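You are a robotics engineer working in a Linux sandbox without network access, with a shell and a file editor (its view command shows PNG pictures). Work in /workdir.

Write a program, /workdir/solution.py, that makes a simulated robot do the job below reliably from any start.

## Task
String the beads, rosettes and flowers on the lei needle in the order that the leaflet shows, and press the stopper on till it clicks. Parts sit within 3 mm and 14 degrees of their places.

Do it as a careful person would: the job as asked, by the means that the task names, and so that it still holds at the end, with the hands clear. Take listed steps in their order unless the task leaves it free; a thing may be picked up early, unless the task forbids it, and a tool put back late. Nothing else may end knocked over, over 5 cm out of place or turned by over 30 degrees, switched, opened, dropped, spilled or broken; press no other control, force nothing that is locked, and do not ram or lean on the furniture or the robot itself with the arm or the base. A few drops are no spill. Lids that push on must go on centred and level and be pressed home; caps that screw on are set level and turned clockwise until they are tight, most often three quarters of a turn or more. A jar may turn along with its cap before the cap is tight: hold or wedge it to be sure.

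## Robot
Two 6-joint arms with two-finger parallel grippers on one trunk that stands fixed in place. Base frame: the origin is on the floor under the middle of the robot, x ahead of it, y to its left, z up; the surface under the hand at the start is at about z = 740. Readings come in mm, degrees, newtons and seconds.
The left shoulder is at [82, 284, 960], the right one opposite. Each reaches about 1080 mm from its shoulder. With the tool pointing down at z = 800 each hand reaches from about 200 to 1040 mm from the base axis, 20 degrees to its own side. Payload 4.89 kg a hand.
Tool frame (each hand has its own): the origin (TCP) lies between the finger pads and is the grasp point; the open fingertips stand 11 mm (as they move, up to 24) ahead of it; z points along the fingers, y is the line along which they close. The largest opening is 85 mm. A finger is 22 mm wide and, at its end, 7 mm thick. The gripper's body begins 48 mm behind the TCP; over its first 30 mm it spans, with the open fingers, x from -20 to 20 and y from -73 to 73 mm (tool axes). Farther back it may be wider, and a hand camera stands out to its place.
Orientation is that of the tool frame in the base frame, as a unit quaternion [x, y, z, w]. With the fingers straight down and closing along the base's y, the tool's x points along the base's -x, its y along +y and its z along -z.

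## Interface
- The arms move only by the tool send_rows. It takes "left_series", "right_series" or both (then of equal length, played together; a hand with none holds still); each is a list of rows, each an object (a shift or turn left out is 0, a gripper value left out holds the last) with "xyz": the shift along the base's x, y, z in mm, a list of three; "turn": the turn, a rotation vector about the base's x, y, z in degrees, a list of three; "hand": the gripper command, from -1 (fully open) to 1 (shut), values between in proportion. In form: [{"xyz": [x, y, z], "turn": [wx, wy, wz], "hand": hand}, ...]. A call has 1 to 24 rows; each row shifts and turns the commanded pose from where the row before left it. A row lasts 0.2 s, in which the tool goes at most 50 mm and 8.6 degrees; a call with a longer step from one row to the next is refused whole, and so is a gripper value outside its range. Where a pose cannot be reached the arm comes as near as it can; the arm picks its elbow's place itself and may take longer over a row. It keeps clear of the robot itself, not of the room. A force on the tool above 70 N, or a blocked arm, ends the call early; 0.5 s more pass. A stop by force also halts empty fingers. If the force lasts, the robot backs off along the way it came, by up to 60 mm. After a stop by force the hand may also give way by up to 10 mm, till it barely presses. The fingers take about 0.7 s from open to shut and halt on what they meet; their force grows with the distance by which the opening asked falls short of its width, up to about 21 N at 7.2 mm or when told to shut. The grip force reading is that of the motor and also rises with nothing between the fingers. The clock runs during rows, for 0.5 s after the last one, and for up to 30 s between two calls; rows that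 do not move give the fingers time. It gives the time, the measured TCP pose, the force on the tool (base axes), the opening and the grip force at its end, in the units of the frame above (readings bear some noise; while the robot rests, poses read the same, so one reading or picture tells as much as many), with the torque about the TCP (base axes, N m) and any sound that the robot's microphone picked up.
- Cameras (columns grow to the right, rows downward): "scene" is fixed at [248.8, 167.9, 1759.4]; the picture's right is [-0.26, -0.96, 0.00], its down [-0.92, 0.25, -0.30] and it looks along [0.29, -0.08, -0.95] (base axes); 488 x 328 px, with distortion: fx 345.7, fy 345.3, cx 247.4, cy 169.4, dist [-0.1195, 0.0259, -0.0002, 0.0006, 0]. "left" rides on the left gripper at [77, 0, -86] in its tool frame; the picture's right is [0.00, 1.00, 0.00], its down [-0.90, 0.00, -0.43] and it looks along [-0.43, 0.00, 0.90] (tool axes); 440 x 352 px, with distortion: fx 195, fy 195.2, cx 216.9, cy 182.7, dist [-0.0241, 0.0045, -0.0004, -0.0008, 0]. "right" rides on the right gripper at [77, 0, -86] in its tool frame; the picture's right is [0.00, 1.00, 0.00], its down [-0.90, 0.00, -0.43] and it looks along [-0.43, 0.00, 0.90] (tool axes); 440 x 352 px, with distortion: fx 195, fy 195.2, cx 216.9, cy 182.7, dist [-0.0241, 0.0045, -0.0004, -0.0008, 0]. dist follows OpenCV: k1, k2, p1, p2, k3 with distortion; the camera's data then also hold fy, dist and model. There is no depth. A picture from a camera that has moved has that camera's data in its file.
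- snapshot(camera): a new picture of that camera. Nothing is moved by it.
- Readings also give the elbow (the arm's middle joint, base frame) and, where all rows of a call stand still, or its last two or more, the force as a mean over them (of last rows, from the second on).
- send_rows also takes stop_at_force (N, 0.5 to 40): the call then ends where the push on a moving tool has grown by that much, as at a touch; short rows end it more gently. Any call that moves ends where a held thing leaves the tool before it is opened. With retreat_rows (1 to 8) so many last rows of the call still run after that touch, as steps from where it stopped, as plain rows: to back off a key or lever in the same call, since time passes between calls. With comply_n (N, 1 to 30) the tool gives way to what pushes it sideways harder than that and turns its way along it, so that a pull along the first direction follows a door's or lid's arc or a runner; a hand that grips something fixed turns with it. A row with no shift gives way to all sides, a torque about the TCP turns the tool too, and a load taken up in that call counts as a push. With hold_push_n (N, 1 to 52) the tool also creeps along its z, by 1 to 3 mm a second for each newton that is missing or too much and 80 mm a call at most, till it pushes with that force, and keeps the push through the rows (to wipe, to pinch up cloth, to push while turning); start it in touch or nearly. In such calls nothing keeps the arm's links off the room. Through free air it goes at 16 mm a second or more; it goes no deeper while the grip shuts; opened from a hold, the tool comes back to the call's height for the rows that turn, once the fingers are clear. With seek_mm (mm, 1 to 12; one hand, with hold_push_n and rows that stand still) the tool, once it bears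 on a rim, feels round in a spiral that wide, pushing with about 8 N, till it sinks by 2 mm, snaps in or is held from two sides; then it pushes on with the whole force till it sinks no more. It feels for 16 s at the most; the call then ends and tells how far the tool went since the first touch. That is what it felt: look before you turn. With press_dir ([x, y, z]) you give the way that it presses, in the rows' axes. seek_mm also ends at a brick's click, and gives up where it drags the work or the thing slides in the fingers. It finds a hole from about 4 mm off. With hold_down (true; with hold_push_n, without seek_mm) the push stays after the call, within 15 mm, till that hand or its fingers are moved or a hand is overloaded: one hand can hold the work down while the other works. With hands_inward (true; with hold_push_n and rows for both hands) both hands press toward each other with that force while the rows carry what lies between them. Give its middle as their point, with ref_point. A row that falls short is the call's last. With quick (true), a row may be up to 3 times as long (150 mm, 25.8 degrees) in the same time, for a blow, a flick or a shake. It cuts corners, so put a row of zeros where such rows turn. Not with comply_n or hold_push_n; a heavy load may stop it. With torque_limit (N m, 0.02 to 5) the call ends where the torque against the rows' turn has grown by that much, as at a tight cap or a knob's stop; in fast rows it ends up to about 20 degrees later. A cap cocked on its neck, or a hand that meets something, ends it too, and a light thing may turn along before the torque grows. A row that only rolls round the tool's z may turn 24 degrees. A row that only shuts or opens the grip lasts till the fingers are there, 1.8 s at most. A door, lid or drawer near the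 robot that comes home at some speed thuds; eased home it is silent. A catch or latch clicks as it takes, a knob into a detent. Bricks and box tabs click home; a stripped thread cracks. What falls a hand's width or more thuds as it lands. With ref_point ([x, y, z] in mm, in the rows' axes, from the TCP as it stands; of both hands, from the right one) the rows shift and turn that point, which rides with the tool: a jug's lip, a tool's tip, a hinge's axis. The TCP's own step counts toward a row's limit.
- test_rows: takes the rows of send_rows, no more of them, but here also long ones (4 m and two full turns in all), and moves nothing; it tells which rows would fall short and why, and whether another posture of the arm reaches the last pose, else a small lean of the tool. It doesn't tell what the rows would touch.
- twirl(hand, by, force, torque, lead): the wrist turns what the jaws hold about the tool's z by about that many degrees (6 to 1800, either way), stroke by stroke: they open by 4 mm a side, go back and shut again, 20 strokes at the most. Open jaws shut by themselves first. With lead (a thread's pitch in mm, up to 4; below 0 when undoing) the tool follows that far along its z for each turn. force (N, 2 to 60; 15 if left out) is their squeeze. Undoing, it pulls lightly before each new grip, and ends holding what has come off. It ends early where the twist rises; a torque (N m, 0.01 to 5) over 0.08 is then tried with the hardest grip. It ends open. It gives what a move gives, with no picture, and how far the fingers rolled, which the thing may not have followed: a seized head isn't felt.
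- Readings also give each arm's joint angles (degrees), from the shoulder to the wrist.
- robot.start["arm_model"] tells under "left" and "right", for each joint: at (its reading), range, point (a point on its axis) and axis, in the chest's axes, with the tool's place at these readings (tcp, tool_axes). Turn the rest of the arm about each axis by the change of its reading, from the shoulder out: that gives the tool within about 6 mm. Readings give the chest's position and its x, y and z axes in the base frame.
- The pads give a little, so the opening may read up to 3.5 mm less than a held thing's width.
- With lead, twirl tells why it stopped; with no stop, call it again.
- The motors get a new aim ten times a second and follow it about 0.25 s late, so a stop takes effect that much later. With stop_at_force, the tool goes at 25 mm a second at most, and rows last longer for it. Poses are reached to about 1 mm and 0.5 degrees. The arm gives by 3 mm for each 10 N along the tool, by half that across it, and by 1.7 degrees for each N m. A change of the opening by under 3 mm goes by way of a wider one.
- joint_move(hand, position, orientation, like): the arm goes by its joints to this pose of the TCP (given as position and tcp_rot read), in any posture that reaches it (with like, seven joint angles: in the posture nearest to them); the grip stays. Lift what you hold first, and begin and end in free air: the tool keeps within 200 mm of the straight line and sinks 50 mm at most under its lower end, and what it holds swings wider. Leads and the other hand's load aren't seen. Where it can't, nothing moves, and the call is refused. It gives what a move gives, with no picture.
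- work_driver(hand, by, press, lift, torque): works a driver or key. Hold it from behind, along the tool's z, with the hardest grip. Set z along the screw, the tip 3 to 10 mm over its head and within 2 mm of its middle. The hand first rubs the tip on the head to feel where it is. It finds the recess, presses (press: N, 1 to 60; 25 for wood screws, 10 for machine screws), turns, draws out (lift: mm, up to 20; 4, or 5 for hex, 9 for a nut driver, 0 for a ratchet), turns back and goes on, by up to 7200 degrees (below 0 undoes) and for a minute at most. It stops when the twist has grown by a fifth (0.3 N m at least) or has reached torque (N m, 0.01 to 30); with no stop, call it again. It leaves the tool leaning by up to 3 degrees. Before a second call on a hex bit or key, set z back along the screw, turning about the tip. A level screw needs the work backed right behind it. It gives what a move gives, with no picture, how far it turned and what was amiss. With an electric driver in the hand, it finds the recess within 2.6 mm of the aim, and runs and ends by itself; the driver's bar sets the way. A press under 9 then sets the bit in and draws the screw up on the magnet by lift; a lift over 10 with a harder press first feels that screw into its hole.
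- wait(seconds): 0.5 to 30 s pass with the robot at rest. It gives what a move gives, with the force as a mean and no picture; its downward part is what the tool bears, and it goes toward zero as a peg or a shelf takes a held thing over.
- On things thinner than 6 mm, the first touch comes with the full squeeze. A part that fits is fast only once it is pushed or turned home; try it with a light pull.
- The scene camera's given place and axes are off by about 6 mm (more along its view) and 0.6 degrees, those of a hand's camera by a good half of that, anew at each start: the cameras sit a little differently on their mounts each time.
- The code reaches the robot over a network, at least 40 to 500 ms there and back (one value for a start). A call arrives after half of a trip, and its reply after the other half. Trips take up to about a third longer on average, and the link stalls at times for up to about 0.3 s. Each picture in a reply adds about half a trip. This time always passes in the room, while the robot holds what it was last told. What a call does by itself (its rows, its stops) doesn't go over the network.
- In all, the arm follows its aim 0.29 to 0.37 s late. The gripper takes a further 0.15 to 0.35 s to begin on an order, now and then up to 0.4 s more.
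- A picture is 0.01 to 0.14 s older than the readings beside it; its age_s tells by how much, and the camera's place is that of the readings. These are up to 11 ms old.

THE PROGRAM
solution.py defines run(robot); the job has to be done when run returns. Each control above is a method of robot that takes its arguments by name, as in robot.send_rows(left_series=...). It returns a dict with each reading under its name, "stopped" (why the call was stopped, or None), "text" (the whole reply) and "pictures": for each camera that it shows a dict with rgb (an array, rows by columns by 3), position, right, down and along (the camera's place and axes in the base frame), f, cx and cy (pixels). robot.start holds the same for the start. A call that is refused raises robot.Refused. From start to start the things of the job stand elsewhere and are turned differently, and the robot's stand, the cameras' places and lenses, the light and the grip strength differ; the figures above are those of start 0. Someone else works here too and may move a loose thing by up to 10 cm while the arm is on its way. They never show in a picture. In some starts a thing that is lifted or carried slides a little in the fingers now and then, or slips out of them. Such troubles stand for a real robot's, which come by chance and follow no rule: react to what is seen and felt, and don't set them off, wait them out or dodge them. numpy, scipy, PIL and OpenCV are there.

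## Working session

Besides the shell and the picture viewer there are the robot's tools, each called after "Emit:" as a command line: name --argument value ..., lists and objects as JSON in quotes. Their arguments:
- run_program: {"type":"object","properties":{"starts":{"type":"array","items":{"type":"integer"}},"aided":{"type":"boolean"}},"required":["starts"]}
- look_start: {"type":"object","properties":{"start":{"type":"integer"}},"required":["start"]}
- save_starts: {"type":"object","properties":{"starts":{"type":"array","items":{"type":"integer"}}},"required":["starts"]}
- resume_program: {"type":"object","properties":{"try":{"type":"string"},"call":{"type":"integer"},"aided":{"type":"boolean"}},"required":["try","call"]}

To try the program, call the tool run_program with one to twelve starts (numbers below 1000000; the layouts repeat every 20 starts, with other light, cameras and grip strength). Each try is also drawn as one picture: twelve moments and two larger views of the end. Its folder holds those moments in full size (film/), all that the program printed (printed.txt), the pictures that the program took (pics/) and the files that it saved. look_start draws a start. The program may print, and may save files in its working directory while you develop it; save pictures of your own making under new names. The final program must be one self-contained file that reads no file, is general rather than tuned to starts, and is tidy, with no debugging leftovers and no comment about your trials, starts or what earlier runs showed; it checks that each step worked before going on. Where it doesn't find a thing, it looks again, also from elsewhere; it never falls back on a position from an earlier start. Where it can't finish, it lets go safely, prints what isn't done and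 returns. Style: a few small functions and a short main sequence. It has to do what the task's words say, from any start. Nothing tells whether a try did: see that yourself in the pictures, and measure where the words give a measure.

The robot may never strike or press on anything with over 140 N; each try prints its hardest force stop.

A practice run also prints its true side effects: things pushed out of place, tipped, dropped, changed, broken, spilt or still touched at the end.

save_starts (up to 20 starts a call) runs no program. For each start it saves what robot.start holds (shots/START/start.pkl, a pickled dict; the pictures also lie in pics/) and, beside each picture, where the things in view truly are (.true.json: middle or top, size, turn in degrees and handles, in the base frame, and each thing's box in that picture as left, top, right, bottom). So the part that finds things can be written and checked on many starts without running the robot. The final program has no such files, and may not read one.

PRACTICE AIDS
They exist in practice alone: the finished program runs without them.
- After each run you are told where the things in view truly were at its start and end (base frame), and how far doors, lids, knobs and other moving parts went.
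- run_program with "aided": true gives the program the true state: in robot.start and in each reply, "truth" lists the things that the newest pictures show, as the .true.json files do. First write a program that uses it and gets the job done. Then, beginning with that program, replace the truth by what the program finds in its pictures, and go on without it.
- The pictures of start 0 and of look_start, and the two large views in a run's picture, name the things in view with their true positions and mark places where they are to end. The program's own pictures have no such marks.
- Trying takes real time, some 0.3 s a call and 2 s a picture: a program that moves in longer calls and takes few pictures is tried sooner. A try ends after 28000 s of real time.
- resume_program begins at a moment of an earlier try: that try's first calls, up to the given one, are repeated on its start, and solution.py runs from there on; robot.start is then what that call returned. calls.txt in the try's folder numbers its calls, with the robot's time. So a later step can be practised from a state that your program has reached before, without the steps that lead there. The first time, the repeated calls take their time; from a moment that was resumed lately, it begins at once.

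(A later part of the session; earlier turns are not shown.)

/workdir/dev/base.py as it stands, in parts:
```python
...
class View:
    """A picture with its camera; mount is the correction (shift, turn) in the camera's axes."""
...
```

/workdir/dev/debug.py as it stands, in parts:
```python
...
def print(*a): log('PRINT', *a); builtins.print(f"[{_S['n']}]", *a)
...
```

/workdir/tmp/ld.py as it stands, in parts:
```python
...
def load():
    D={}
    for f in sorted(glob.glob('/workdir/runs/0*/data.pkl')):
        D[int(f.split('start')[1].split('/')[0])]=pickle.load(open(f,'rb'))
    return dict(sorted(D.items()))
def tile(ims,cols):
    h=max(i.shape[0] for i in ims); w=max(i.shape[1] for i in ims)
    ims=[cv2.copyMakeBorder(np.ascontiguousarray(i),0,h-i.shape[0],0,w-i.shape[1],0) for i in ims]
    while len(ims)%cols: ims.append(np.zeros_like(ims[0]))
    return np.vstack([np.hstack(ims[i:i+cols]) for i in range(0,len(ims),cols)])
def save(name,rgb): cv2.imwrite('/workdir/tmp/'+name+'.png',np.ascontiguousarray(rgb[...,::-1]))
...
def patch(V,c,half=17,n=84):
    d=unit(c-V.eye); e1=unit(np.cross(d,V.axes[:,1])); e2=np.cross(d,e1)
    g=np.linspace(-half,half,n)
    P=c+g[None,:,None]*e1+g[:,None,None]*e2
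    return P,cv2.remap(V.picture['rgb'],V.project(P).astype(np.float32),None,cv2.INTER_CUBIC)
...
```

```bash
cd /workdir && cat dev/debug.py && ls runs/012_start21 && wc runs/012_start21/log.txt && head -150 runs/012_start21/log.txt | cut -c1-200
```

```text
# ================================================================ practice only
import pickle, time, traceback, functools, builtins, sys
np.set_printoptions(precision=2, suppress=True, linewidth=200)
_LOG = open('log.txt', 'w'); _S = {'n': 0, 'clock': 0, 'pic': 0, 'truth': None, 'depth': 0}; _PICS = []; _EV = []
def log(*a):
    _LOG.write(f"[{_S['n']:4d} {_S['clock']:6.1f}] " + ' ' * _S['depth'] + ' '.join(str(x) for x in a) + '\n'); _LOG.flush()
def print(*a): log('PRINT', *a); builtins.print(f"[{_S['n']}]", *a)
def _show(x):
    if isinstance(x, Thing): return f"<{x.kind.name} {x.centre} ax{x.axis} yaw{x.yaw:.0f} s{np.round(x.score, 2)}>"
    if isinstance(x, Kind): return x.name
    if isinstance(x, Arm): return x.name
    if isinstance(x, (Bench, View)) or callable(x): return ''
    if isinstance(x, (list, tuple)): return '[' + ','.join(_show(y) for y in x) + ']' if not (x and isinstance(x[0], View)) else 'pics' + str([v.picture.get('id') for v in x])
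    return str(x)
class _Robot:
    def __init__(s, r): s.r = r; s.start = r.start; s.Refused = r.Refused
    def snapshot(s, camera):
        r = s.r.snapshot(camera=camera); _S['n'] += 1; p = r['pictures'][camera]; p['id'] = len(_PICS); p['call'] = _S['n']; _PICS.append(p)
        if 'truth' in r: _S['truth'] = p['truth'] = r['truth']
        return r
    def __getattr__(s, name):
        def call(**k):
            r = getattr(s.r, name)(**k); _S['n'] += 1; _S['clock'] = r.get('clock', _S['clock'])
            hands = [h for h in ('left', 'right') if h + '_series' in k]
            o = {a: b for a, b in k.items() if 'series' not in a}
            if len(hands) == 1:
                h = hands[0]
                log('   >', h[0], len(k[h + '_series']), o or '', np.array(r[h + '_position']), 'F', np.array(r[h + '_contact_force']), 'w', r[h + '_grip_width'], r[h + '_grip_force'],
                    'STOP ' + str(r['stopped'])[:60] if r['stopped'] else '', *[l[:150] for l in r['text'].split('\n') if 'heard' in l or 'reach' in l])
            elif r['stopped'] or 'reach' in r['text']: log('   > both', r['stopped'], *[l[:150] for l in r['text'].split('\n') if 'reach' in l])
            return r
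        return call
def _wrap(f, name):
    @functools.wraps(f)
    def g(*a, **k):
        quiet = name in ('fit', 'needle_line', 'choose_grip', 'calibrate')
        if not quiet: log(name, *[_show(x) for x in a])
        _S['depth'] += 1
        try: r = f(*a, **k)
        finally: _S['depth'] -= 1
        if name == 'fit': log('fit', _show(a[0]), _show(r), 'd', r.centre - a[1].centre)
        elif name in ('follow_held', 'pick'): log('=held', _show([x for x in a if isinstance(x, Arm)][0].held))
        elif name == 'take_stock': log('=stock', a[0].table, *[_show(t) for t in a[0].loose if t.kind is not PEG], sum(t.kind is PEG for t in a[0].loose))
        elif r is not None and not isinstance(r, Arm): log('=' + name, _show(r))
        if name == 'calibrate': _EV.append(r)
        return r
    return g
for _n in 'fit needle_line calibrate inspect choose_grip pick set_down fetch find_needle follow_held set_on_needle string press_stopper recover'.split():
    if _n in globals(): globals()[_n] = _wrap(globals()[_n], _n)
Bench.take_stock = _wrap(Bench.take_stock, 'take_stock')
_init = Bench.__init__
def _binit(s, r): _init(s, r); _S['bench'] = s
Bench.__init__ = _binit
_run = run
def run(robot):
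    t = time.process_time()
    try: _run(_Robot(robot))
    except Exception: log(traceback.format_exc()); builtins.print(traceback.format_exc()[-900:])
    b = _S['bench']; log('cpu', time.process_time() - t)
    pickle.dump({'pics': _PICS, 'mount': {a.name: a.mount for a in b.arms}, 'cast': {a.name: a.cast for a in b.arms}}, open('pics.pkl', 'wb'))
calls.txt
film
film.png
log.txt
pics
pics.pkl
printed.txt
solution.py
  595  9649 50141 runs/012_start21/log.txt
[  30   34.2] =calibrate [[-3.25  0.84  3.62  0.24  0.36  0.19],739.1999999999999]
[  30   34.2] =calibrate [[-5.29  1.18 -2.35 -0.05  0.4  -0.04],740.6]
[  30   34.2] take_stock  [pics[2, 4, 6, 8, 10, 12, 14, 16, 18],pics[3, 5, 7, 9, 11, 13, 15, 17, 19]]
[  30   34.2]  fit pics[10, 12, 14, 16, 18, 11, 13, 15, 17, 19] <needle stand [609.57  10.67 750.9 ] ax[0. 0. 1.] yaw0 s[0.33 0.34 0.14 0.17 0.2  0.3  0.3  0.18 0.19 0.18]> d [-4.43  3.17  0.  ]
[  30   34.2]  fit pics[10, 12, 14, 16, 18, 11, 13, 15, 17, 19] <leaflet [874.11  -9.39 873.9 ] ax[-0.86  0.07  0.5 ] yaw-5 s[0.09 0.15 0.1  0.03 0.06 0.12 0.17 0.14 0.04 0.07]> d [ 32.11 -16.89   0. 
[  30   34.2]  fit pics[10, 12, 14, 16, 18, 11, 13, 15, 17, 19] <mat [619.49  10.55 742.9 ] ax[0. 0. 1.] yaw-0 s[0.49 0.69 0.47 0.41 0.49 0.52 0.7  0.48 0.48 0.49]> d [29.49  3.05  0.  ]
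[  30   34.2]  fit pics[10, 12, 14, 16, 18, 11, 13, 15, 17, 19] <board [623.97 221.41 749.9 ] ax[0. 0. 1.] yaw-4 s[ 0.45  0.72  0.71  0.63  0.65  0.27  0.34 -0.04 -0.01  0.28]> d [33.97 10.91  0.  ]
[  30   34.2]  fit pics[10, 12, 14, 16, 18, 11, 13, 15, 17, 19] <board [ 621.72 -195.56  749.9 ] ax[0. 0. 1.] yaw1 s[ 0.3   0.49 -0.2   0.02  0.37  0.45  0.67  0.69  0.58  0.57]> d [31.72 -0.06  0.  ]
[  30   34.2] =stock 739.9 <glass bead [684.  381.5 751.9] ax[0. 0. 1.] yaw0 s0.2> <glass bead [760.  267.5 751.9] ax[0. 0. 1.] yaw0 s0.13> <glass bead [502.  -12.5 751.9] ax[0. 0. 1.] yaw0 s0.11> <ro
[  30   34.2] fetch  glass bead
[  31   55.0]     > r 6  [ 480.5 -399.6  972. ] F [-0.6 -0.3  0.5] w 85.0 0.0 
[  31   55.0]  inspect  left <glass bead [684.  381.5 751.9] ax[0. 0. 1.] yaw0 s0.2>
[  32   57.9]      > l 9  [701.6 454.8 801. ] F [ 0.  -0.5  0.5] w 85.0 0.0 
[  34   60.5]      > l 5  [699.4 303.7 813.2] F [-0.3 -0.4  0.2] w 85.0 0.0 
[  36   63.0]      > l 4  [756.9 379.4 800.4] F [0.9 0.2 0. ] w 85.0 0.1 
[  37   63.0]   fit pics[20, 21, 22] <glass bead [686.14 383.44 746.5 ] ax[0. 0. 1.] yaw0 s[0.97 0.97 0.98]> d [ 2.14  1.94 -5.4 ]
[  37   63.0]   fit pics[20, 21, 22] <glass bead [686.43 383.51 746.38] ax[-0.05 -0.01  1.  ] yaw20 s[0.97 0.97 0.99]> d [ 0.29  0.07 -0.12]
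[  37   63.0]   fit pics[20, 21, 22] <glass bead [686.34 383.53 746.44] ax[ 0.04  0.02 -1.  ] yaw-52 s[0.97 0.97 0.99]> d [ 0.2   0.09 -0.06]
[  37   63.0]   fit pics[20, 21, 22] <glass bead [686.3  383.51 746.43] ax[ 0.04  0.02 -1.  ] yaw-15 s[0.97 0.97 0.99]> d [ 0.17  0.07 -0.08]
[  37   63.0]  =inspect <glass bead [686.14 383.44 746.5 ] ax[0. 0. 1.] yaw0 s[0.97 0.97 0.98]>
[  37   63.0]  pick  left <glass bead [686.14 383.44 746.5 ] ax[0. 0. 1.] yaw0 s[0.97 0.97 0.98]>
[  37   63.0]   =choose_grip [686.14 383.44 765.9    0.     0.  ]
[  38   66.8]      > l 3  [685.1 382.8 797.8] F [ 0.  -0.1 -0.6] w 29.6 0.1 
[  39   68.5]      > l 3  [684.2 382.1 780.3] F [ 0.1  0.4 -0.6] w 29.6 0.1 
[  40   69.9]      > l 2  [686.2 383.2 780.4] F [-0.3  0.1  0.7] w 29.6 0.1 
[  41   69.9]   fit pics[23] <glass bead [686.32 383.58 746.5 ] ax[0. 0. 1.] yaw0 s[0.98]> d [0.18 0.14 0.  ]
[  42   72.8]      > l 6 {'stop_at_force': 4} [687.1 384.1 764.9] F [-0.5  0.5  0.4] w 29.6 0.1 
[  43   74.9]      > l 2  [687.1 384.1 764.9] F [ 0.2 -0.8 -0.7] w 17.7 32.0 
[  44   76.8]      > l 4  [687.6 383.7 779. ] F [0.1 0.7 0.4] w 17.7 31.7 
[  45   78.6]      > l 4  [686.6 385.5 806.1] F [-0.4  0.   0.2] w 17.7 31.9 
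[  45   78.6]  =held <glass bead [ 1.    0.   18.39] ax[-0.  0. -1.] yaw180 s0.0>
[  45   78.6] string  left 0
[  45   78.6]  set_on_needle  left 0
[  45   78.6]   find_needle  left [610.56  10.67 935.29   0.     0.  ]
[  46   82.3]       > l 13  [640.1  56.  933.1] F [ 0.1 -0.1 -0.8] w 17.7 31.2 
[  48   84.8]       > l 4  [637.2 -32.7 931.3] F [0.1 0.1 0.2] w 17.7 31.9 
[  49   84.8]    fit pics[24, 25] <needle stand [610.24  11.   750.9 ] ax[0. 0. 1.] yaw0 s[0.36 0.34]> d [0.68 0.33 0.  ]
[  49   84.8]    =needle_line [610.44  10.8  750.9 ]
[  49   84.8]   =find_needle [610.44  10.8  750.9 ]
[  50   88.0]      > l 7  [611.   14.4 932.2] F [-0.5  0.4  0.1] w 17.7 32.0 
[  51   88.0]   follow_held left 
[  51   88.0]    fit pics[26] <glass bead [610.13  15.57 913.81] ax[0. 0. 1.] yaw0 s[0.93]> d [0.09 1.14 0.  ]
[  51   88.0]   =held <glass bead [ 0.91  1.14 18.4 ] ax[-0.  0. -1.] yaw180 s0.0>
[  52   90.5]      > l 4  [613.1  10.8 925.3] F [ 0.  -0.1 -0.3] w 17.7 32.0 
[  53   92.0]      > l 2  [612.3   9.6 925.5] F [-0.1  0.   0.6] w 17.7 31.9 
[  54   93.5]      > l 2  [610.6   9.2 925.2] F [ 1.2 -0.2  0.1] w 17.7 32.1 
[  55   94.9]      > l 2  [611.6  10.6 925.2] F [-0.1  0.  -0.1] w 17.7 31.8 
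[  56   96.4]      > l 2  [611.3   9.9 925. ] F [-0.4  0.5  0.5] w 17.7 31.6 
[  57   99.7]      > l 11 {'stop_at_force': 3.5} [611.1   9.8 916. ] F [ 0.1 -0.1 -0.4] w 17.7 31.7 
[  58  102.7]     > l 10 {'stop_at_force': 6} [611.3   9.  873.8] F [ 0.   0.4 -0.4] w 17.7 31.7 
[  59  104.6]     > l 2  [611.3   9.  873.8] F [-0.3 -1.6 -0.2] w 29.6 0.1 
[  60  106.7]     > l 5  [611.2   9.1 937.7] F [ 0.  -0.5 -0.1] w 29.6 0.0 
[  61  106.7]  fit pics[27] <glass bead [610.74  11.27 771.62] ax[0. 0. 1.] yaw-24 s[0.22]> d [ 0.49  0.27 -4.28]
[  61  106.7] fetch  rosette
[  61  106.7]  inspect  left <rosette [576.  209.5 759.9] ax[0. 0. 1.] yaw0 s0.08>
[  62  110.8]      > l 12  [590.4 285.4 817.5] F [ 0.5 -0.3  1.2] w 85.0 0.1 
[  64  113.5]      > l 5  [590.  136.6 807.5] F [-0.8 -0.1 -0.2] w 85.0 0.1 
[  66  116.0]      > l 4  [646.9 212.2 805.3] F [-0.6 -0.1 -0.1] w 85.0 0.0 
[  67  116.0]   fit pics[28, 29, 30] <rosette [573.52 210.2  763.13] ax[0. 0. 1.] yaw-154 s[0.9  0.91 0.95]> d [-2.48  0.7   3.23]
[  67  116.0]  =inspect <rosette [573.52 210.2  763.13] ax[0. 0. 1.] yaw-154 s[0.9  0.91 0.95]>
[  67  116.0]  pick  left <rosette [573.52 210.2  763.13] ax[0. 0. 1.] yaw-154 s[0.9  0.91 0.95]>
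[  67  116.0]   =choose_grip [573.52 210.2  780.51  26.14   0.  ]
[  68  118.9]      > l 5  [572.2 209.1 811.5] F [ 0.  -0.2  0.1] w 53.1 0.0 
[  69  120.5]      > l 3  [573.2 208.4 793.2] F [ 0.   0.  -0.5] w 53.1 0.0 
[  70  122.0]      > l 2  [573.6 210.8 795.3] F [-0.9 -0.5  0.1] w 53.1 0.0 
[  71  122.0]   fit pics[31] <rosette [573.39 209.82 763.13] ax[0. 0. 1.] yaw-154 s[1.01]> d [-0.13 -0.38  0.  ]
[  72  124.9]      > l 6 {'stop_at_force': 4} [573.2 211.9 781.8] F [-1.   0.2  0.7] w 53.1 0.1 
[  73  127.9]      > l 2  [573.5 211.6 782. ] F [ 0.1 -0.4  2.4] w 41.5 31.7 
[  74  129.8]      > l 4  [574.  212.  795.5] F [ 0.1 -0.5  0.1] w 41.5 31.3 
[  75  131.6]      > l 4  [573.9 212.1 820.9] F [-0.5  0.5 -0.4] w 41.5 31.5 
[  75  131.6]  =held <rosette [ 0.63  0.   18.87] ax[-0. -0. -1.] yaw-0 s0.0>
[  75  131.6] string  left -90
[  75  131.6]  set_on_needle  left -90
[  75  131.6]   find_needle  left [610.24  10.37 931.77 -90.     0.  ]
[  76  136.9]       > l 21  [565.8 -12.3 933.1] F [ 0.8 -0.1  0.5] w 41.5 32.1 
[  78  140.2]       > l 8  [657.1 -11.2 932.4] F [-0.3 -0.1  0.1] w 41.5 31.8 
[  79  140.2]    fit pics[32, 33] <needle stand [610.47  10.97 750.9 ] ax[0. 0. 1.] yaw0 s[0.34 0.35]> d [ 0.23 -0.03  0.  ]
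[  79  140.2]    =needle_line [610.47  10.67 750.9 ]
[  79  140.2]   =find_needle [610.47  10.67 750.9 ]
[  80  143.4]      > l 7  [610.5  10.4 932.3] F [ 0.1 -0.5  0.7] w 41.5 31.8 
[  81  143.4]   follow_held left 
[  81  143.4]    fit pics[34] <rosette [610.98  12.75 913.43] ax[ 0. -0.  1.] yaw90 s[0.86]> d [0.56 1.75 0.  ]
[  81  143.4]   =held <rosette [ 2.37  0.56 18.87] ax[-0. -0. -1.] yaw0 s0.0>
[  82  145.9]      > l 4  [610.4  10.4 924. ] F [-0.5 -0.1  0.7] w 41.5 31.6 
[  83  147.4]      > l 2  [609.3   7.6 921.5] F [ 0.5  0.4 -0.5] w 41.5 32.0 
[  84  148.8]      > l 2  [609.9   8.4 921.5] F [ 0.7 -0.6  0.2] w 41.5 31.9 
[  85  152.1]      > l 11 {'stop_at_force': 3.5} [611.7   9.  912.2] F [-1.  -0.8  0.6] w 41.5 31.2 
[  86  155.2]     > l 10 {'stop_at_force': 6} [609.9   9.1 867.4] F [ 1.1  0.  -0.5] w 41.5 31.8 
[  87  157.0]     > l 2  [609.9   9.1 867.5] F [-0.4 -0.8 -0.3] w 53.4 0.1 
[  88  159.1]     > l 5  [610.5   8.4 934. ] F [-0.9  0.9  0.2] w 53.4 0.0 
[  89  159.1]  fit pics[35] <rosette [609.51   9.47 780.81] ax[0. 0. 1.] yaw-90 s[0.5]> d [-0.96 -1.49 -5.09]
[  89  159.1] fetch  purple flower
[  90  163.2]     > l 12  [478.3 399.7 966.5] F [ 0.9 -0.5  0.4] w 53.4 0.0 
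[  90  163.2]  inspect  right <purple flower [ 574.  -264.5  759.9] ax[0. 0. 1.] yaw0 s0.15>
[  91  165.5]      > r 6  [ 594.  -337.7  806.8] F [-0.4  0.  -0.3] w 85.0 0.0 
[  93  168.2]      > r 5  [ 590.3 -185.4  805.6] F [-0.2  0.7 -0.9] w 85.0 0.1 
[  95  170.6]      > r 4  [ 644.4 -263.1  806.1] F [-0.2 -0.3 -0.8] w 85.0 0.1 
[  96  170.6]   fit pics[36, 37, 38] <purple flower [ 573.43 -265.05  762.71] ax[0. 0. 1.] yaw125 s[0.67 0.65 0.79]> d [-0.57 -0.55  2.81]
[  96  170.6]  =inspect <purple flower [ 573.43 -265.05  762.71] ax[0. 0. 1.] yaw125 s[0.67 0.65 0.79]>
[  96  170.6]  pick  right <purple flower [ 573.43 -265.05  762.71] ax[0. 0. 1.] yaw125 s[0.67 0.65 0.79]>
[  96  170.6]   =choose_grip [ 573.43 -265.05  781.11  -10.35    0.  ]
[  97  173.1]      > r 3  [ 571.  -261.2  812.8] F [ 0.1 -0.6 -0.2] w 45.1 0.0 
[  98  174.7]      > r 3  [ 573.5 -263.   795.3] F [-1.3  0.7  0.3] w 45.1 0.0 
[  99  176.2]      > r 2  [ 572.8 -265.1  794.3] F [ 0.7 -1.7 -0.1] w 45.1 0.1 
[ 100  176.2]   fit pics[39] <purple flower [ 572.83 -264.6   762.71] ax[0. 0. 1.] yaw125 s[0.71]> d [-0.6   0.46  0.  ]
[ 101  179.1]      > r 6 {'stop_at_force': 4} [ 573.6 -266.7  780.9] F [0.1 0.6 0.3] w 45.1 0.2 
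[ 102  181.2]      > r 2  [ 573.7 -266.3  781.1] F [ 0.9  1.4 -0.5] w 32.7 31.6 
[ 103  183.0]      > r 4  [ 574.  -266.3  794.8] F [ 0.2  0.9 -0.3] w 32.7 32.3 
[ 104  184.9]      > r 4  [ 574.  -267.5  819.8] F [-0.3  0.8  0.3] w 32.7 32.1 
[ 104  184.9]  =held <purple flower [ 0.45  0.   18.39] ax[ 0. -0. -1.] yaw45 s0.0>
[ 104  184.9] string  right -90
[ 104  184.9]  set_on_needle  right -90
[ 104  184.9]   find_needle  right [610.79  11.29 930.79  45.     0.  ]
[ 105  188.2]       > r 11  [661.9  -3.  932.3] F [-0.4  0.   0.8] w 32.7 31.6 
[ 107  192.2]       > r 12  [595.2  61.3 929.4] F [0.  0.2 0.9] w 32.7 31.4 
[ 108  192.2]    fit pics[40, 41] <needle stand [609.21   9.51 750.9 ] ax[0. 0. 1.] yaw0 s[0.28 0.3 ]> d [-1.26 -1.45  0.  ]
[ 108  192.2]    =needle_line [609.51   9.66 750.9 ]
[ 108  192.2]   =find_needle [609.51   9.66 750.9 ]
[ 109  195.4]      > r 7  [609.8  10.6 928.3] F [0.1 0.8 0. ] w 32.7 31.6 
[ 110  195.4]   follow_held right 
[ 110  195.4]    fit pics[42] <purple flower [608.95  10.6  909.9 ] ax[-0. -0.  1.] yaw-178 s[0.79]> d [-0.56  0.31  0.  ]
[ 110  195.4]   =held <purple flower [ 0.63  0.61 18.39] ax[ 0. -0. -1.] yaw44 s0.0>
[ 111  198.0]      > r 4  [610.4   9.  920.9] F [ 0.8  0.3 -0.1] w 32.7 32.3 
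[ 112  199.4]      > r 2  [610.5   9.  921.1] F [ 0.3 -0.1 -0.6] w 32.7 32.3 
[ 113  200.9]      > r 2  [610.8   9.9 920.9] F [-0.5  0.4  0. ] w 32.7 31.8 
[ 114  202.3]      > r 2  [610.8   9.8 921. ] F [ 0.6 -0.8 -1.3] w 32.7 31.6 
[ 115  203.8]      > r 2  [610.1   9.6 920.9] F [-1.8  0.1  0.3] w 32.7 31.4 
[ 116  207.1]      > r 11 {'stop_at_force': 3.5} [609.5   9.1 910.7] F [0.1 0.6 0.8] w 32.7 32.0 
[ 117  210.3]     > r 11 {'stop_at_force': 6} [609.7  10.  864.9] F [ 0.2 -0.2  0. ] w 32.7 31.5 
[ 118  212.4]     > r 2  [609.7  10.  864.8] F [ 0.3 -0.2 -0.1] w 44.4 0.0 
[ 119  214.5]     > r 5  [609.6  10.6 932.3] F [0.5 0.  0.3] w 44.4 0.0 
[ 120  214.5]  fit pics[43] <purple flower [607.98   8.82 797.03] ax[0. 0. 1.] yaw-92 s[0.7]> d [-1.22 -0.69  5.63]
[ 120  214.5] fetch  pearl bead
[ 120  214.5]  inspect  right <pearl bead [ 596.  -352.5  751.9] ax[0. 0. 1.] yaw0 s0.17>
[ 121  218.6]      > r 12  [ 612.1 -427.6  796.9] F [0.4 0.3 0.5] w 85.1 0.1 
[ 123  221.2]      > r 5  [ 611.5 -277.2  796.8] F [0.  0.4 0.5] w 85.1 0.0 
[ 125  223.7]      > r 4  [ 668.9 -351.5  795.1] F [ 0.2  0.2 -0.4] w 85.1 0.0 
[ 126  223.7]   fit pics[44, 45, 46] <pearl bead [ 598.14 -354.12  747.18] ax[0. 0. 1.] yaw0 s[1.04 1.02 1.14]> d [ 2.14 -1.62 -4.72]
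[ 126  223.7]   fit pics[44, 45, 46] <pearl bead [ 598.26 -354.15  747.24] ax[-0.06 -0.    1.  ] yaw-54 s[1.04 1.03 1.14]> d [ 0.11 -0.03  0.06]
[ 126  223.7]   fit pics[44, 45, 46] <pearl bead [ 598.32 -354.06  747.1 ] ax[-0.05 -0.01  1.  ] yaw-30 s[1.04 1.03 1.13]> d [ 0.17  0.06 -0.09]
[ 126  223.7]   fit pics[44, 45, 46] <pearl bead [ 598.17 -354.15  747.33] ax[-0.04  0.01  1.  ] yaw161 s[1.04 1.03 1.14]> d [ 0.02 -0.04  0.15]
[ 126  223.7]  =inspect <pearl bead [ 598.14 -354.12  747.18] ax[0. 0. 1.] yaw0 s[1.04 1.02 1.14]>
[ 126  223.7]  pick  right <pearl bead [ 598.14 -354.12  747.18] ax[0. 0. 1.] yaw0 s[1.04 1.02 1.14]>
[ 126  223.7]   =choose_grip [ 598.14 -354.12  766.58    0.      0.  ]
[ 127  227.5]      > r 3  [ 597.9 -355.2  800.3] F [0.  0.  0.6] w 29.3 0.0 
[ 128  229.2]      > r 3  [ 596.9 -354.4  781.1] F [-0.5  0.6  0.2] w 29.3 0.0 
[ 129  230.6]      > r 2  [ 597.4 -354.6  780.4] F [ 0.5 -1.   0. ] w 29.3 0.0 
[ 130  232.1]      > r 2  [ 597.9 -352.9  780. ] F [-0.2 -0.4 -0.3] w 29.3 0.0 
[ 131  233.6]      > r 2  [ 599.4 -354.2  781.1] F [-0.2  0.4 -0.4] w 29.3 0.1 
[ 132  235.0]      > r 2  [ 597.7 -354.1  779.7] F [-0.5 -0.2 -0.2] w 29.3 0.0 
```

View /workdir/runs/012_start21/film.png

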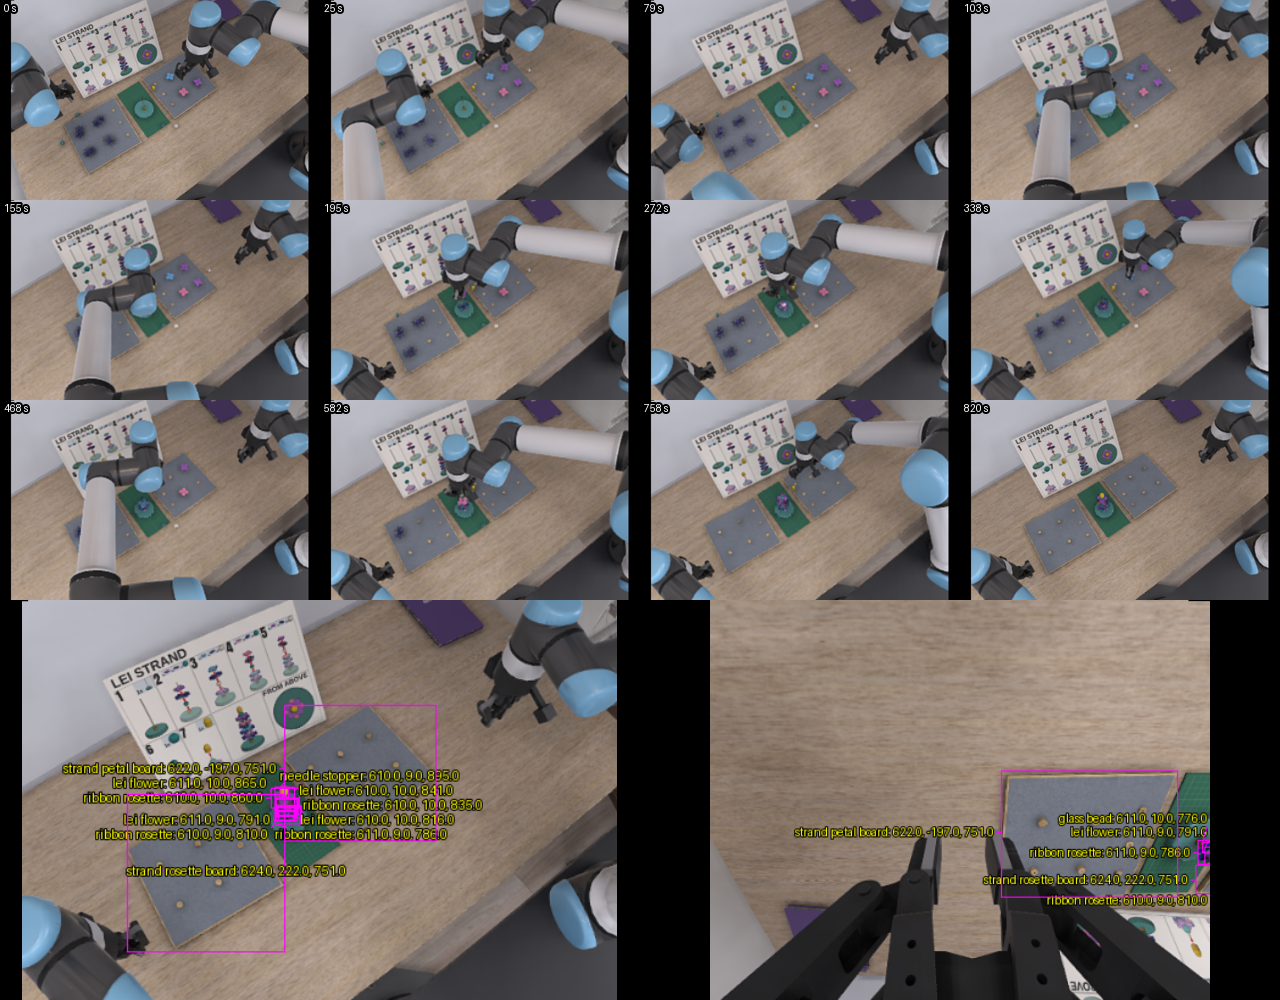

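```bash
cd /workdir && grep -E "STOP|heard|cpu|PRINT|reach" runs/012_start21/log.txt | cut -c1-220; echo; grep -E "^\[[ 0-9.]*\]  fit" runs/012_start21/log.txt | tail -14 | cut -c1-200; echo; grep -A1 "follow_held" runs/012_start21/log.txt | grep fit | cut -c1-200; echo; tail -32 runs/012_start21/log.txt | cut -c1-200; grep "=stock" runs/012_start21/log.txt | sed 's/> </\n/g' | cut -c1-100
```

```text
[ 447  801.5]      > r 11 {'stop_at_force': 3.5} [612.5  11.3 924.9] F [-0.6  0.2  1. ] w 15.3 31.7 STOP stopped in row 6 (right hand): the force on the tool changed
[ 452  813.0]     > r 16 {'stop_at_force': 22} [611.    9.4 914.5] F [-2.7 -0.4  7.9] w 15.3 31.4  heard: snap
[ 455  820.3] cpu 36.799676938

[  30   34.2]  fit pics[10, 12, 14, 16, 18, 11, 13, 15, 17, 19] <board [ 621.72 -195.56  749.9 ] ax[0. 0. 1.] yaw1 s[ 0.3   0.49 -0.2   0.02  0.37  0.45  0.67  0.69  0.58  0.57]> d [31.72 -0.06  0.  ]
[  61  106.7]  fit pics[27] <glass bead [610.74  11.27 771.62] ax[0. 0. 1.] yaw-24 s[0.22]> d [ 0.49  0.27 -4.28]
[  89  159.1]  fit pics[35] <rosette [609.51   9.47 780.81] ax[0. 0. 1.] yaw-90 s[0.5]> d [-0.96 -1.49 -5.09]
[ 120  214.5]  fit pics[43] <purple flower [607.98   8.82 797.03] ax[0. 0. 1.] yaw-92 s[0.7]> d [-1.22 -0.69  5.63]
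[ 153  271.9]  fit pics[51] <pearl bead [607.38   9.52 804.7 ] ax[0. 0. 1.] yaw-3 s[1.09]> d [-1.71 -0.38  3.8 ]
[ 180  323.4]  fit pics[59] <rosette [608.94  10.64 811.53] ax[0. 0. 1.] yaw-47 s[0.64]> d [-1.49 -0.73  0.63]
[ 213  381.6]  fit pics[67] <blue flower [607.7    9.7  821.81] ax[0. 0. 1.] yaw-44 s[0.67]> d [-1.56 -0.45  5.41]
[ 242  433.7]  fit pics[75] <glass bead [608.3   10.47 830.81] ax[0. 0. 1.] yaw9 s[0.67]> d [-1.91 -0.28  4.91]
[ 272  488.9]  fit pics[83] <rosette [611.3    9.82 833.15] ax[0. 0. 1.] yaw0 s[0.65]> d [ 0.98 -0.38 -2.75]
[ 302  542.5]  fit pics[91] <pink flower [607.45   7.5  847.07] ax[0. 0. 1.] yaw1 s[0.77]> d [-1.38 -1.5   5.67]
[ 333  596.9]  fit pics[99] <pearl bead [606.9   10.41 854.79] ax[0. 0. 1.] yaw11 s[1.09]> d [-2.05  1.15  3.89]
[ 360  646.7]  fit pics[107] <rosette [607.36   8.5  866.45] ax[0. 0. 1.] yaw48 s[0.71]> d [-2.41 -1.44  5.55]
[ 389  697.5]  fit pics[115] <purple flower [607.44  10.07 870.26] ax[0. 0. 1.] yaw48 s[0.74]> d [-1.43  0.8   3.86]
[ 419  753.5]  fit pics[123] <glass bead [608.59  10.1  876.96] ax[0. 0. 1.] yaw-3 s[0.92]> d [-0.66  0.86  1.06]

[  51   88.0]    fit pics[26] <glass bead [610.13  15.57 913.81] ax[0. 0. 1.] yaw0 s[0.93]> d [0.09 1.14 0.  ]
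[  81  143.4]    fit pics[34] <rosette [610.98  12.75 913.43] ax[ 0. -0.  1.] yaw90 s[0.86]> d [0.56 1.75 0.  ]
[ 110  195.4]    fit pics[42] <purple flower [608.95  10.6  909.9 ] ax[-0. -0.  1.] yaw-178 s[0.79]> d [-0.56  0.31  0.  ]
[ 143  253.2]    fit pics[50] <pearl bead [610.32   9.38 914.98] ax[0. 0. 1.] yaw0 s[0.6]> d [ 1.28 -0.7   0.  ]
[ 174  310.4]    fit pics[58] <rosette [611.23  13.21 910.59] ax[-0.  0.  1.] yaw-47 s[0.81]> d [-0.36  1.15  0.  ]
[ 203  362.8]    fit pics[66] <blue flower [609.58   8.34 911.49] ax[-0.  0.  1.] yaw45 s[0.77]> d [-0.4 -0.1  0. ]
[ 234  418.0]    fit pics[74] <glass bead [609.72  13.   914.84] ax[-0.  0.  1.] yaw0 s[0.97]> d [-0.02  1.24  0.  ]
[ 263  471.7]    fit pics[82] <rosette [608.71  11.64 910.5 ] ax[0. 0. 1.] yaw-179 s[0.94]> d [1.4 0.6 0. ]
[ 292  523.7]    fit pics[90] <pink flower [610.38  10.31 910.15] ax[-0.  0.  1.] yaw-180 s[0.75]> d [-0.24  0.37  0.  ]
[ 323  578.0]    fit pics[98] <pearl bead [609.85   6.41 915.39] ax[0. 0. 1.] yaw0 s[0.59]> d [ 0.71 -0.43  0.  ]
[ 353  633.2]    fit pics[106] <rosette [611.68   9.82 911.18] ax[0. 0. 1.] yaw-131 s[0.87]> d [-0.19  0.4   0.  ]
[ 382  684.5]    fit pics[114] <purple flower [608.81  10.05 911.06] ax[-0. -0.  1.] yaw-44 s[0.8]> d [0.13 0.11 0.  ]
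[ 410  737.6]    fit pics[122] <glass bead [608.29  11.89 916.58] ax[0. 0. 1.] yaw-0 s[0.82]> d [-0.57  0.17  0.  ]
[ 441  791.0]    fit pics[130] <stopper [610.04  11.66 920.16] ax[0. 0. 1.] yaw0 s[0.54]> d [-1.03  0.24  0.  ]
[ 449  803.2]    fit pics[131] <stopper [608.96   9.36 914.96] ax[ 0.   -0.01  1.  ] yaw0 s[0.52]> d [0.22 0.24 0.  ]

[ 434  780.2]      > r 4  [669.2 -81.6 794.5] F [ 0.1 -0.6 -0.5] w 15.3 31.8 
[ 435  782.0]      > r 4  [669.2 -81.8 820.1] F [-0.4 -0.5 -0.2] w 15.3 32.2 
[ 435  782.0]  =held <stopper [ 1.43  0.   18.94] ax[ 0. -0. -1.] yaw180 s0.0>
[ 435  782.0] press_stopper  right
[ 435  782.0]  set_on_needle  right 0
[ 435  782.0]   find_needle  right [610.68   9.24 938.84   0.     0.  ]
[ 436  785.4]       > r 11  [635.8 -36.9 939.3] F [ 0.7 -0.8  0.2] w 15.3 31.6 
[ 438  787.8]       > r 4  [637.1  54.6 940.7] F [ 0.6 -0.1  0.8] w 15.3 32.4 
[ 439  787.8]    fit pics[128, 129] <needle stand [608.31   9.49 750.9 ] ax[0. 0. 1.] yaw0 s[0.17 0.24]> d [-0.94  0.25  0.  ]
[ 439  787.8]    =needle_line [609.31   9.79 750.9 ]
[ 439  787.8]   =find_needle [609.31   9.79 750.9 ]
[ 440  791.0]      > r 7  [612.5  11.5 939.1] F [ 0.1 -0.9  0.3] w 15.3 31.8 
[ 441  791.0]   follow_held right 
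[ 441  791.0]    fit pics[130] <stopper [610.04  11.66 920.16] ax[0. 0. 1.] yaw0 s[0.54]> d [-1.03  0.24  0.  ]
[ 441  791.0]   =held <stopper [ 2.46  0.24 18.94] ax[ 0. -0. -1.] yaw180 s0.0>
[ 442  793.5]      > r 4  [612.4  10.1 928.7] F [-0.8  0.3 -0.8] w 15.3 31.6 
[ 443  795.0]      > r 2  [612.7   8.7 929.2] F [ 0.4  0.6 -0.7] w 15.3 31.9 
[ 444  796.5]      > r 2  [611.1  10.2 928.2] F [-0.2 -0.2  0.2] w 15.3 31.8 
[ 445  797.9]      > r 2  [611.6   8.6 929.3] F [-0.6 -0.6  0.3] w 15.3 31.7 
[ 446  799.4]      > r 2  [611.5  10.  928.8] F [-0.4  0.3 -0.5] w 15.3 31.5 
[ 447  801.5]      > r 11 {'stop_at_force': 3.5} [612.5  11.3 924.9] F [-0.6  0.2  1. ] w 15.3 31.7 STOP stopped in row 6 (right hand): the force on the tool changed
[ 448  803.2]      > r 3  [611.2   8.8 933.9] F [ 0.1  0.9 -1. ] w 15.3 32.0 
[ 449  803.2]   follow_held right 
[ 449  803.2]    fit pics[131] <stopper [608.96   9.36 914.96] ax[ 0.   -0.01  1.  ] yaw0 s[0.52]> d [0.22 0.24 0.  ]
[ 449  803.2]   =held <stopper [ 2.24  0.48 18.94] ax[ 0. -0. -1.] yaw180 s0.0>
[ 450  805.5]      > r 3  [611.3   9.3 929.4] F [-0.5  1.   0.6] w 15.3 31.6 
[ 451  808.8]      > r 11 {'stop_at_force': 3.5} [610.8   9.3 919.7] F [-0.1  0.2  0.3] w 15.3 31.5 
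[ 452  813.0]     > r 16 {'stop_at_force': 22} [611.    9.4 914.5] F [-2.7 -0.4  7.9] w 15.3 31.4  heard: snap
[ 453  815.3]     > r 2  [611.    9.4 914.5] F [ 0.3  0.2 -0.3] w 26.8 0.1 
[ 454  817.0]     > r 3  [611.6   8.9 940.9] F [-0.4  0.5 -0.6] w 26.8 0.0 
[ 455  820.3]    > r 11  [ 478.1 -399.7  971.3] F [-0.2 -0.5 -0.5] w 26.8 0.0 
[ 455  820.3] cpu 36.799676938
[  30   34.2] =stock 739.9 <glass bead [684.  381.5 751.9] ax[0. 0. 1.] yaw0 s0.2
glass bead [760.  267.5 751.9] ax[0. 0. 1.] yaw0 s0.13
glass bead [502.  -12.5 751.9] ax[0. 0. 1.] yaw0 s0.11
rosette [576.  209.5 759.9] ax[0. 0. 1.] yaw0 s0.08
rosette [582.  301.5 759.9] ax[0. 0. 1.] yaw0 s0.07
rosette [678.  203.5 759.9] ax[0. 0. 1.] yaw0 s0.06
rosette [682.  297.5 759.9] ax[0. 0. 1.] yaw0 s0.05
purple flower [ 574.  -264.5  759.9] ax[0. 0. 1.] yaw0 s0.15
purple flower [ 674.  -262.5  759.9] ax[0. 0. 1.] yaw0 s0.14
pearl bead [ 596.  -352.5  751.9] ax[0. 0. 1.] yaw0 s0.17
pearl bead [464.  -60.5 751.9] ax[0. 0. 1.] yaw0 s0.11
blue flower [ 672.  -178.5  759.9] ax[0. 0. 1.] yaw0 s0.11
pink flower [ 572.  -180.5  759.9] ax[0. 0. 1.] yaw0 s0.13
stopper [670.  -78.5 751.9] ax[0. 0. 1.] yaw0 s0.1> 6
```

```bash
cd /workdir && cat tmp/ld.py | head -60; ls shots/0 shots/0/pics; python3 - <<'E'
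import json,glob
for s in range(20):
    f=glob.glob(f'shots/{s}/**/*scene*.true.json',recursive=True)[0]
    t=json.load(open(f))
    if s==0: print(json.dumps(t)[:1500])
    th=t if isinstance(t,list) else t.get('things',t)
    print(s,[(x['name'][:14],x.get('turn')) for x in th if any(k in x['name'] for k in('stand','mat','leaflet','board'))])
E
```

```text
import pickle,glob,sys
sys.path.insert(0,'/workdir/dev')
from lib import *
def load():
    D={}
    for f in sorted(glob.glob('/workdir/runs/0*/data.pkl')):
        D[int(f.split('start')[1].split('/')[0])]=pickle.load(open(f,'rb'))
    return dict(sorted(D.items()))
def tile(ims,cols):
    h=max(i.shape[0] for i in ims); w=max(i.shape[1] for i in ims)
    ims=[cv2.copyMakeBorder(np.ascontiguousarray(i),0,h-i.shape[0],0,w-i.shape[1],0) for i in ims]
    while len(ims)%cols: ims.append(np.zeros_like(ims[0]))
    return np.vstack([np.hstack(ims[i:i+cols]) for i in range(0,len(ims),cols)])
def save(name,rgb): cv2.imwrite('/workdir/tmp/'+name+'.png',np.ascontiguousarray(rgb[...,::-1]))
M=pickle.load(open('/workdir/tmp/mounts.pkl','rb'))
def views(D,s,a): return [View(p,M[s,a][0],85) for p in D[s][a]]
np.set_printoptions(precision=2,suppress=True,linewidth=170)
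def current(t,now):
    c=np.array(t['centre'])
    near=[u for u in now if np.linalg.norm(np.array(u['centre'])-c)<12]
    return min(near,key=lambda u:np.linalg.norm(np.array(u['centre'])-c)) if near else t
def patch(V,c,half=17,n=84):
    d=unit(c-V.eye); e1=unit(np.cross(d,V.axes[:,1])); e2=np.cross(d,e1)
    g=np.linspace(-half,half,n)
    P=c+g[None,:,None]*e1+g[:,None,None]*e2
    return P,cv2.remap(V.picture['rgb'],V.project(P).astype(np.float32),None,cv2.INTER_CUBIC)
import time,warnings; warnings.simplefilter('ignore')
def cast_of(VV,c):
    g=grid(c,100,100,5)
    return np.array([np.nanmedian(median_over(VV,g,lambda v:v.sample(v.hue,g)[...,k])) for k in (0,1)])
def survey(D,s):
    out={}
    for a,side in (('left',1),('right',-1)):
        VV=views(D,s,a); c=cast_of(VV,D[s]['S']+[10,side*203,10])
        for v in VV: v.cast=c
        out[a]=VV
    return out
def kind_of(t,S):
    n=t['name']; c=t['centre']
    if 'flower' in n: return [PINK,PURPLE,BLUE,PURPLE][int((c[0]>S[0]+10)*2+(c[1]-S[1]<-228))]
    return {'glass bead':GLASS,'pearl bead':PEARL,'needle stopper':STOPPER,'ribbon rosette':ROSETTE}.get(n)
shots/0:
pics
start.pkl

shots/0/pics:
000_left.json
000_left.png
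000_left.true.json
000_right.json
000_right.png
000_right.true.json
000_scene.json
000_scene.png
000_scene.true.json
{"time_s": 0.0, "things": [{"name": "glass bead", "centre": [755.0, 250.0, 747.0], "size": [18.0, 18.0, 14.0], "yaw": -38.0, "tilt": 0, "foot_top_z": [740.0, 754.0]}, {"name": "ribbon rosette", "centre": [670.0, 199.0, 762.0], "size": [57.0, 42.0, 6.0], "yaw": -73.0, "tilt": 0, "foot_top_z": [759.0, 765.0], "box": [195, 134, 211, 149]}, {"name": "lei flower", "centre": [570.0, -260.0, 761.0], "size": [42.0, 42.0, 5.0], "yaw": -56.0, "tilt": 0, "foot_top_z": [759.0, 764.0], "box": [346, 130, 358, 141]}, {"name": "pearl bead", "centre": [513.0, -122.0, 757.0], "size": [18.0, 18.0, 14.0], "yaw": 63.0, "tilt": 0, "foot_top_z": [750.0, 764.0], "box": [313, 160, 319, 166]}, {"name": "ribbon rosette", "centre": [670.0, 291.0, 762.0], "size": [57.0, 42.0, 6.0], "yaw": -22.0, "tilt": 0, "foot_top_z": [759.0, 765.0], "box": [167, 140, 181, 158]}, {"name": "lei flower", "centre": [670.0, -175.0, 761.0], "size": [42.0, 42.0, 5.0], "yaw": -5.0, "tilt": 0, "foot_top_z": [759.0, 764.0], "box": [310, 108, 323, 120]}, {"name": "glass bead", "centre": [500.0, 267.0, 757.0], "size": [18.0, 18.0, 14.0], "yaw": -78.0, "tilt": 0, "foot_top_z": [750.0, 764.0], "box": [190, 196, 196, 202]}, {"name": "ribbon rosette", "centre": [570.0, 199.0, 762.0], "size": [57.0, 42.0, 6.0], "yaw": 29.0, "tilt": 0, "foot_top_z": [759.0, 765.0], "box": [202, 163, 218, 179]}, {"name": "lei flower", "centre": [570.0, -175.0, 761.0], "size": [42.0, 42.0, 5.0], "yaw": 46.0, "tilt": 0, "foot_top_z": [759.0, 764.0], "box"
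0 [('strand rosette', None), ('lei needle sta', None)]
1 [('strand petal b', None), ('strand rosette', None)]
2 [('strand petal b', None), ('lei needle sta', None)]
3 [('strand petal b', None), ('strand rosette', None)]
4 [('strand petal b', None), ('strand rosette', None)]
5 [('strand petal b', None), ('lei needle sta', None)]
6 [('strand petal b', None), ('strand rosette', None)]
7 [('strand petal b', None), ('strand rosette', None)]
8 [('lei needle sta', None), ('strand rosette', None)]
9 [('strand rosette', None), ('lei needle sta', None)]
10 [('lei needle sta', None), ('strand cutting', None)]
11 [('strand petal b', None), ('strand rosette', None)]
12 [('strand petal b', None), ('strand rosette', None)]
13 [('strand petal b', None), ('lei needle sta', None)]
14 [('strand rosette', None), ('lei needle sta', None)]
15 [('lei needle sta', None), ('strand petal b', None)]
16 [('strand petal b', None), ('strand rosette', None)]
17 [('strand rosette', None), ('strand petal b', None)]
18 [('strand rosette', None), ('strand petal b', None)]
19 [('strand rosette', None), ('strand petal b', None)]
```

```bash
cd /workdir && python3 - <<'E'
import json,glob
for s in range(20):
    th={}
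    for f in glob.glob(f'shots/{s}/pics/*.true.json'):
        for x in json.load(open(f))['things']:
            if any(k in x['name'] for k in('stand','mat','leaflet')): th[x['name']]=x
    if s==0: print(th)
    print(s,[(k[:12],x['centre'][:2],x.get('yaw')) for k,x in th.items()])
E
grep -n "turned\|yaw" runs/012_start21/printed.txt | head; tail -5 runs/012_start21/calls.txt
```

```text
{'lei needle stand': {'name': 'lei needle stand', 'centre': [610.0, 10.0, 820.0], 'size': [84.0, 84.0, 153.0], 'yaw': -90.0, 'tilt': 0, 'foot_top_z': [743.0, 896.0], 'box': [-14, 136, 53, 180]}}
0 [('lei needle s', [610.0, 10.0], -90.0)]
1 []
2 [('lei needle s', [760.0, 10.0], -90.0)]
3 []
4 []
5 [('lei needle s', [560.0, 60.0], -90.0)]
6 []
7 []
8 [('lei needle s', [660.0, 110.0], -90.0)]
9 [('lei needle s', [660.0, -90.0], -90.0)]
10 [('lei needle s', [610.0, -40.0], -90.0), ('strand cutti', [620.0, -40.0], -90.0)]
11 []
12 []
13 [('lei needle s', [760.0, -40.0], -90.0)]
14 [('lei needle s', [610.0, -40.0], -90.0)]
15 [('lei needle s', [710.0, -40.0], -90.0)]
16 []
17 []
18 []
19 []
451 808.8 s send_rows
452 813.0 s send_rows
453 815.3 s send_rows
454 817.0 s send_rows
455 820.3 s send_rows
```

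```bash
cd /workdir && grep -rh "heard" runs/006*/printed.txt | head -3 | cut -c1-300; cd tmp && cat > v1.py <<'E'
from ld import *
P=pickle.load(open('../runs/012_start21/pics.pkl','rb'))
def V(i,a): return View(P['pics'][i],P['mount'][a],30,P['cast'][a])
ims=[]
for i,a in [(24,'left'),(25,'left'),(26,'left'),(27,'left'),(32,'left'),(33,'left'),(35,'left'),(43,'right'),(51,'right'),(59,'left'),(75,'left'),(123,'left')]:
    v=V(i,a); ims.append(patch(v,np.array([610,10,790.]),70,240)[1])
save('a',tile(ims,6))
E
python3 v1.py
```

```text
in 198.6 [610.7, 10.0, 910.9] [-3.9, -2.0, 16.7] 16.2 21.0 None ['heard: snap']
```

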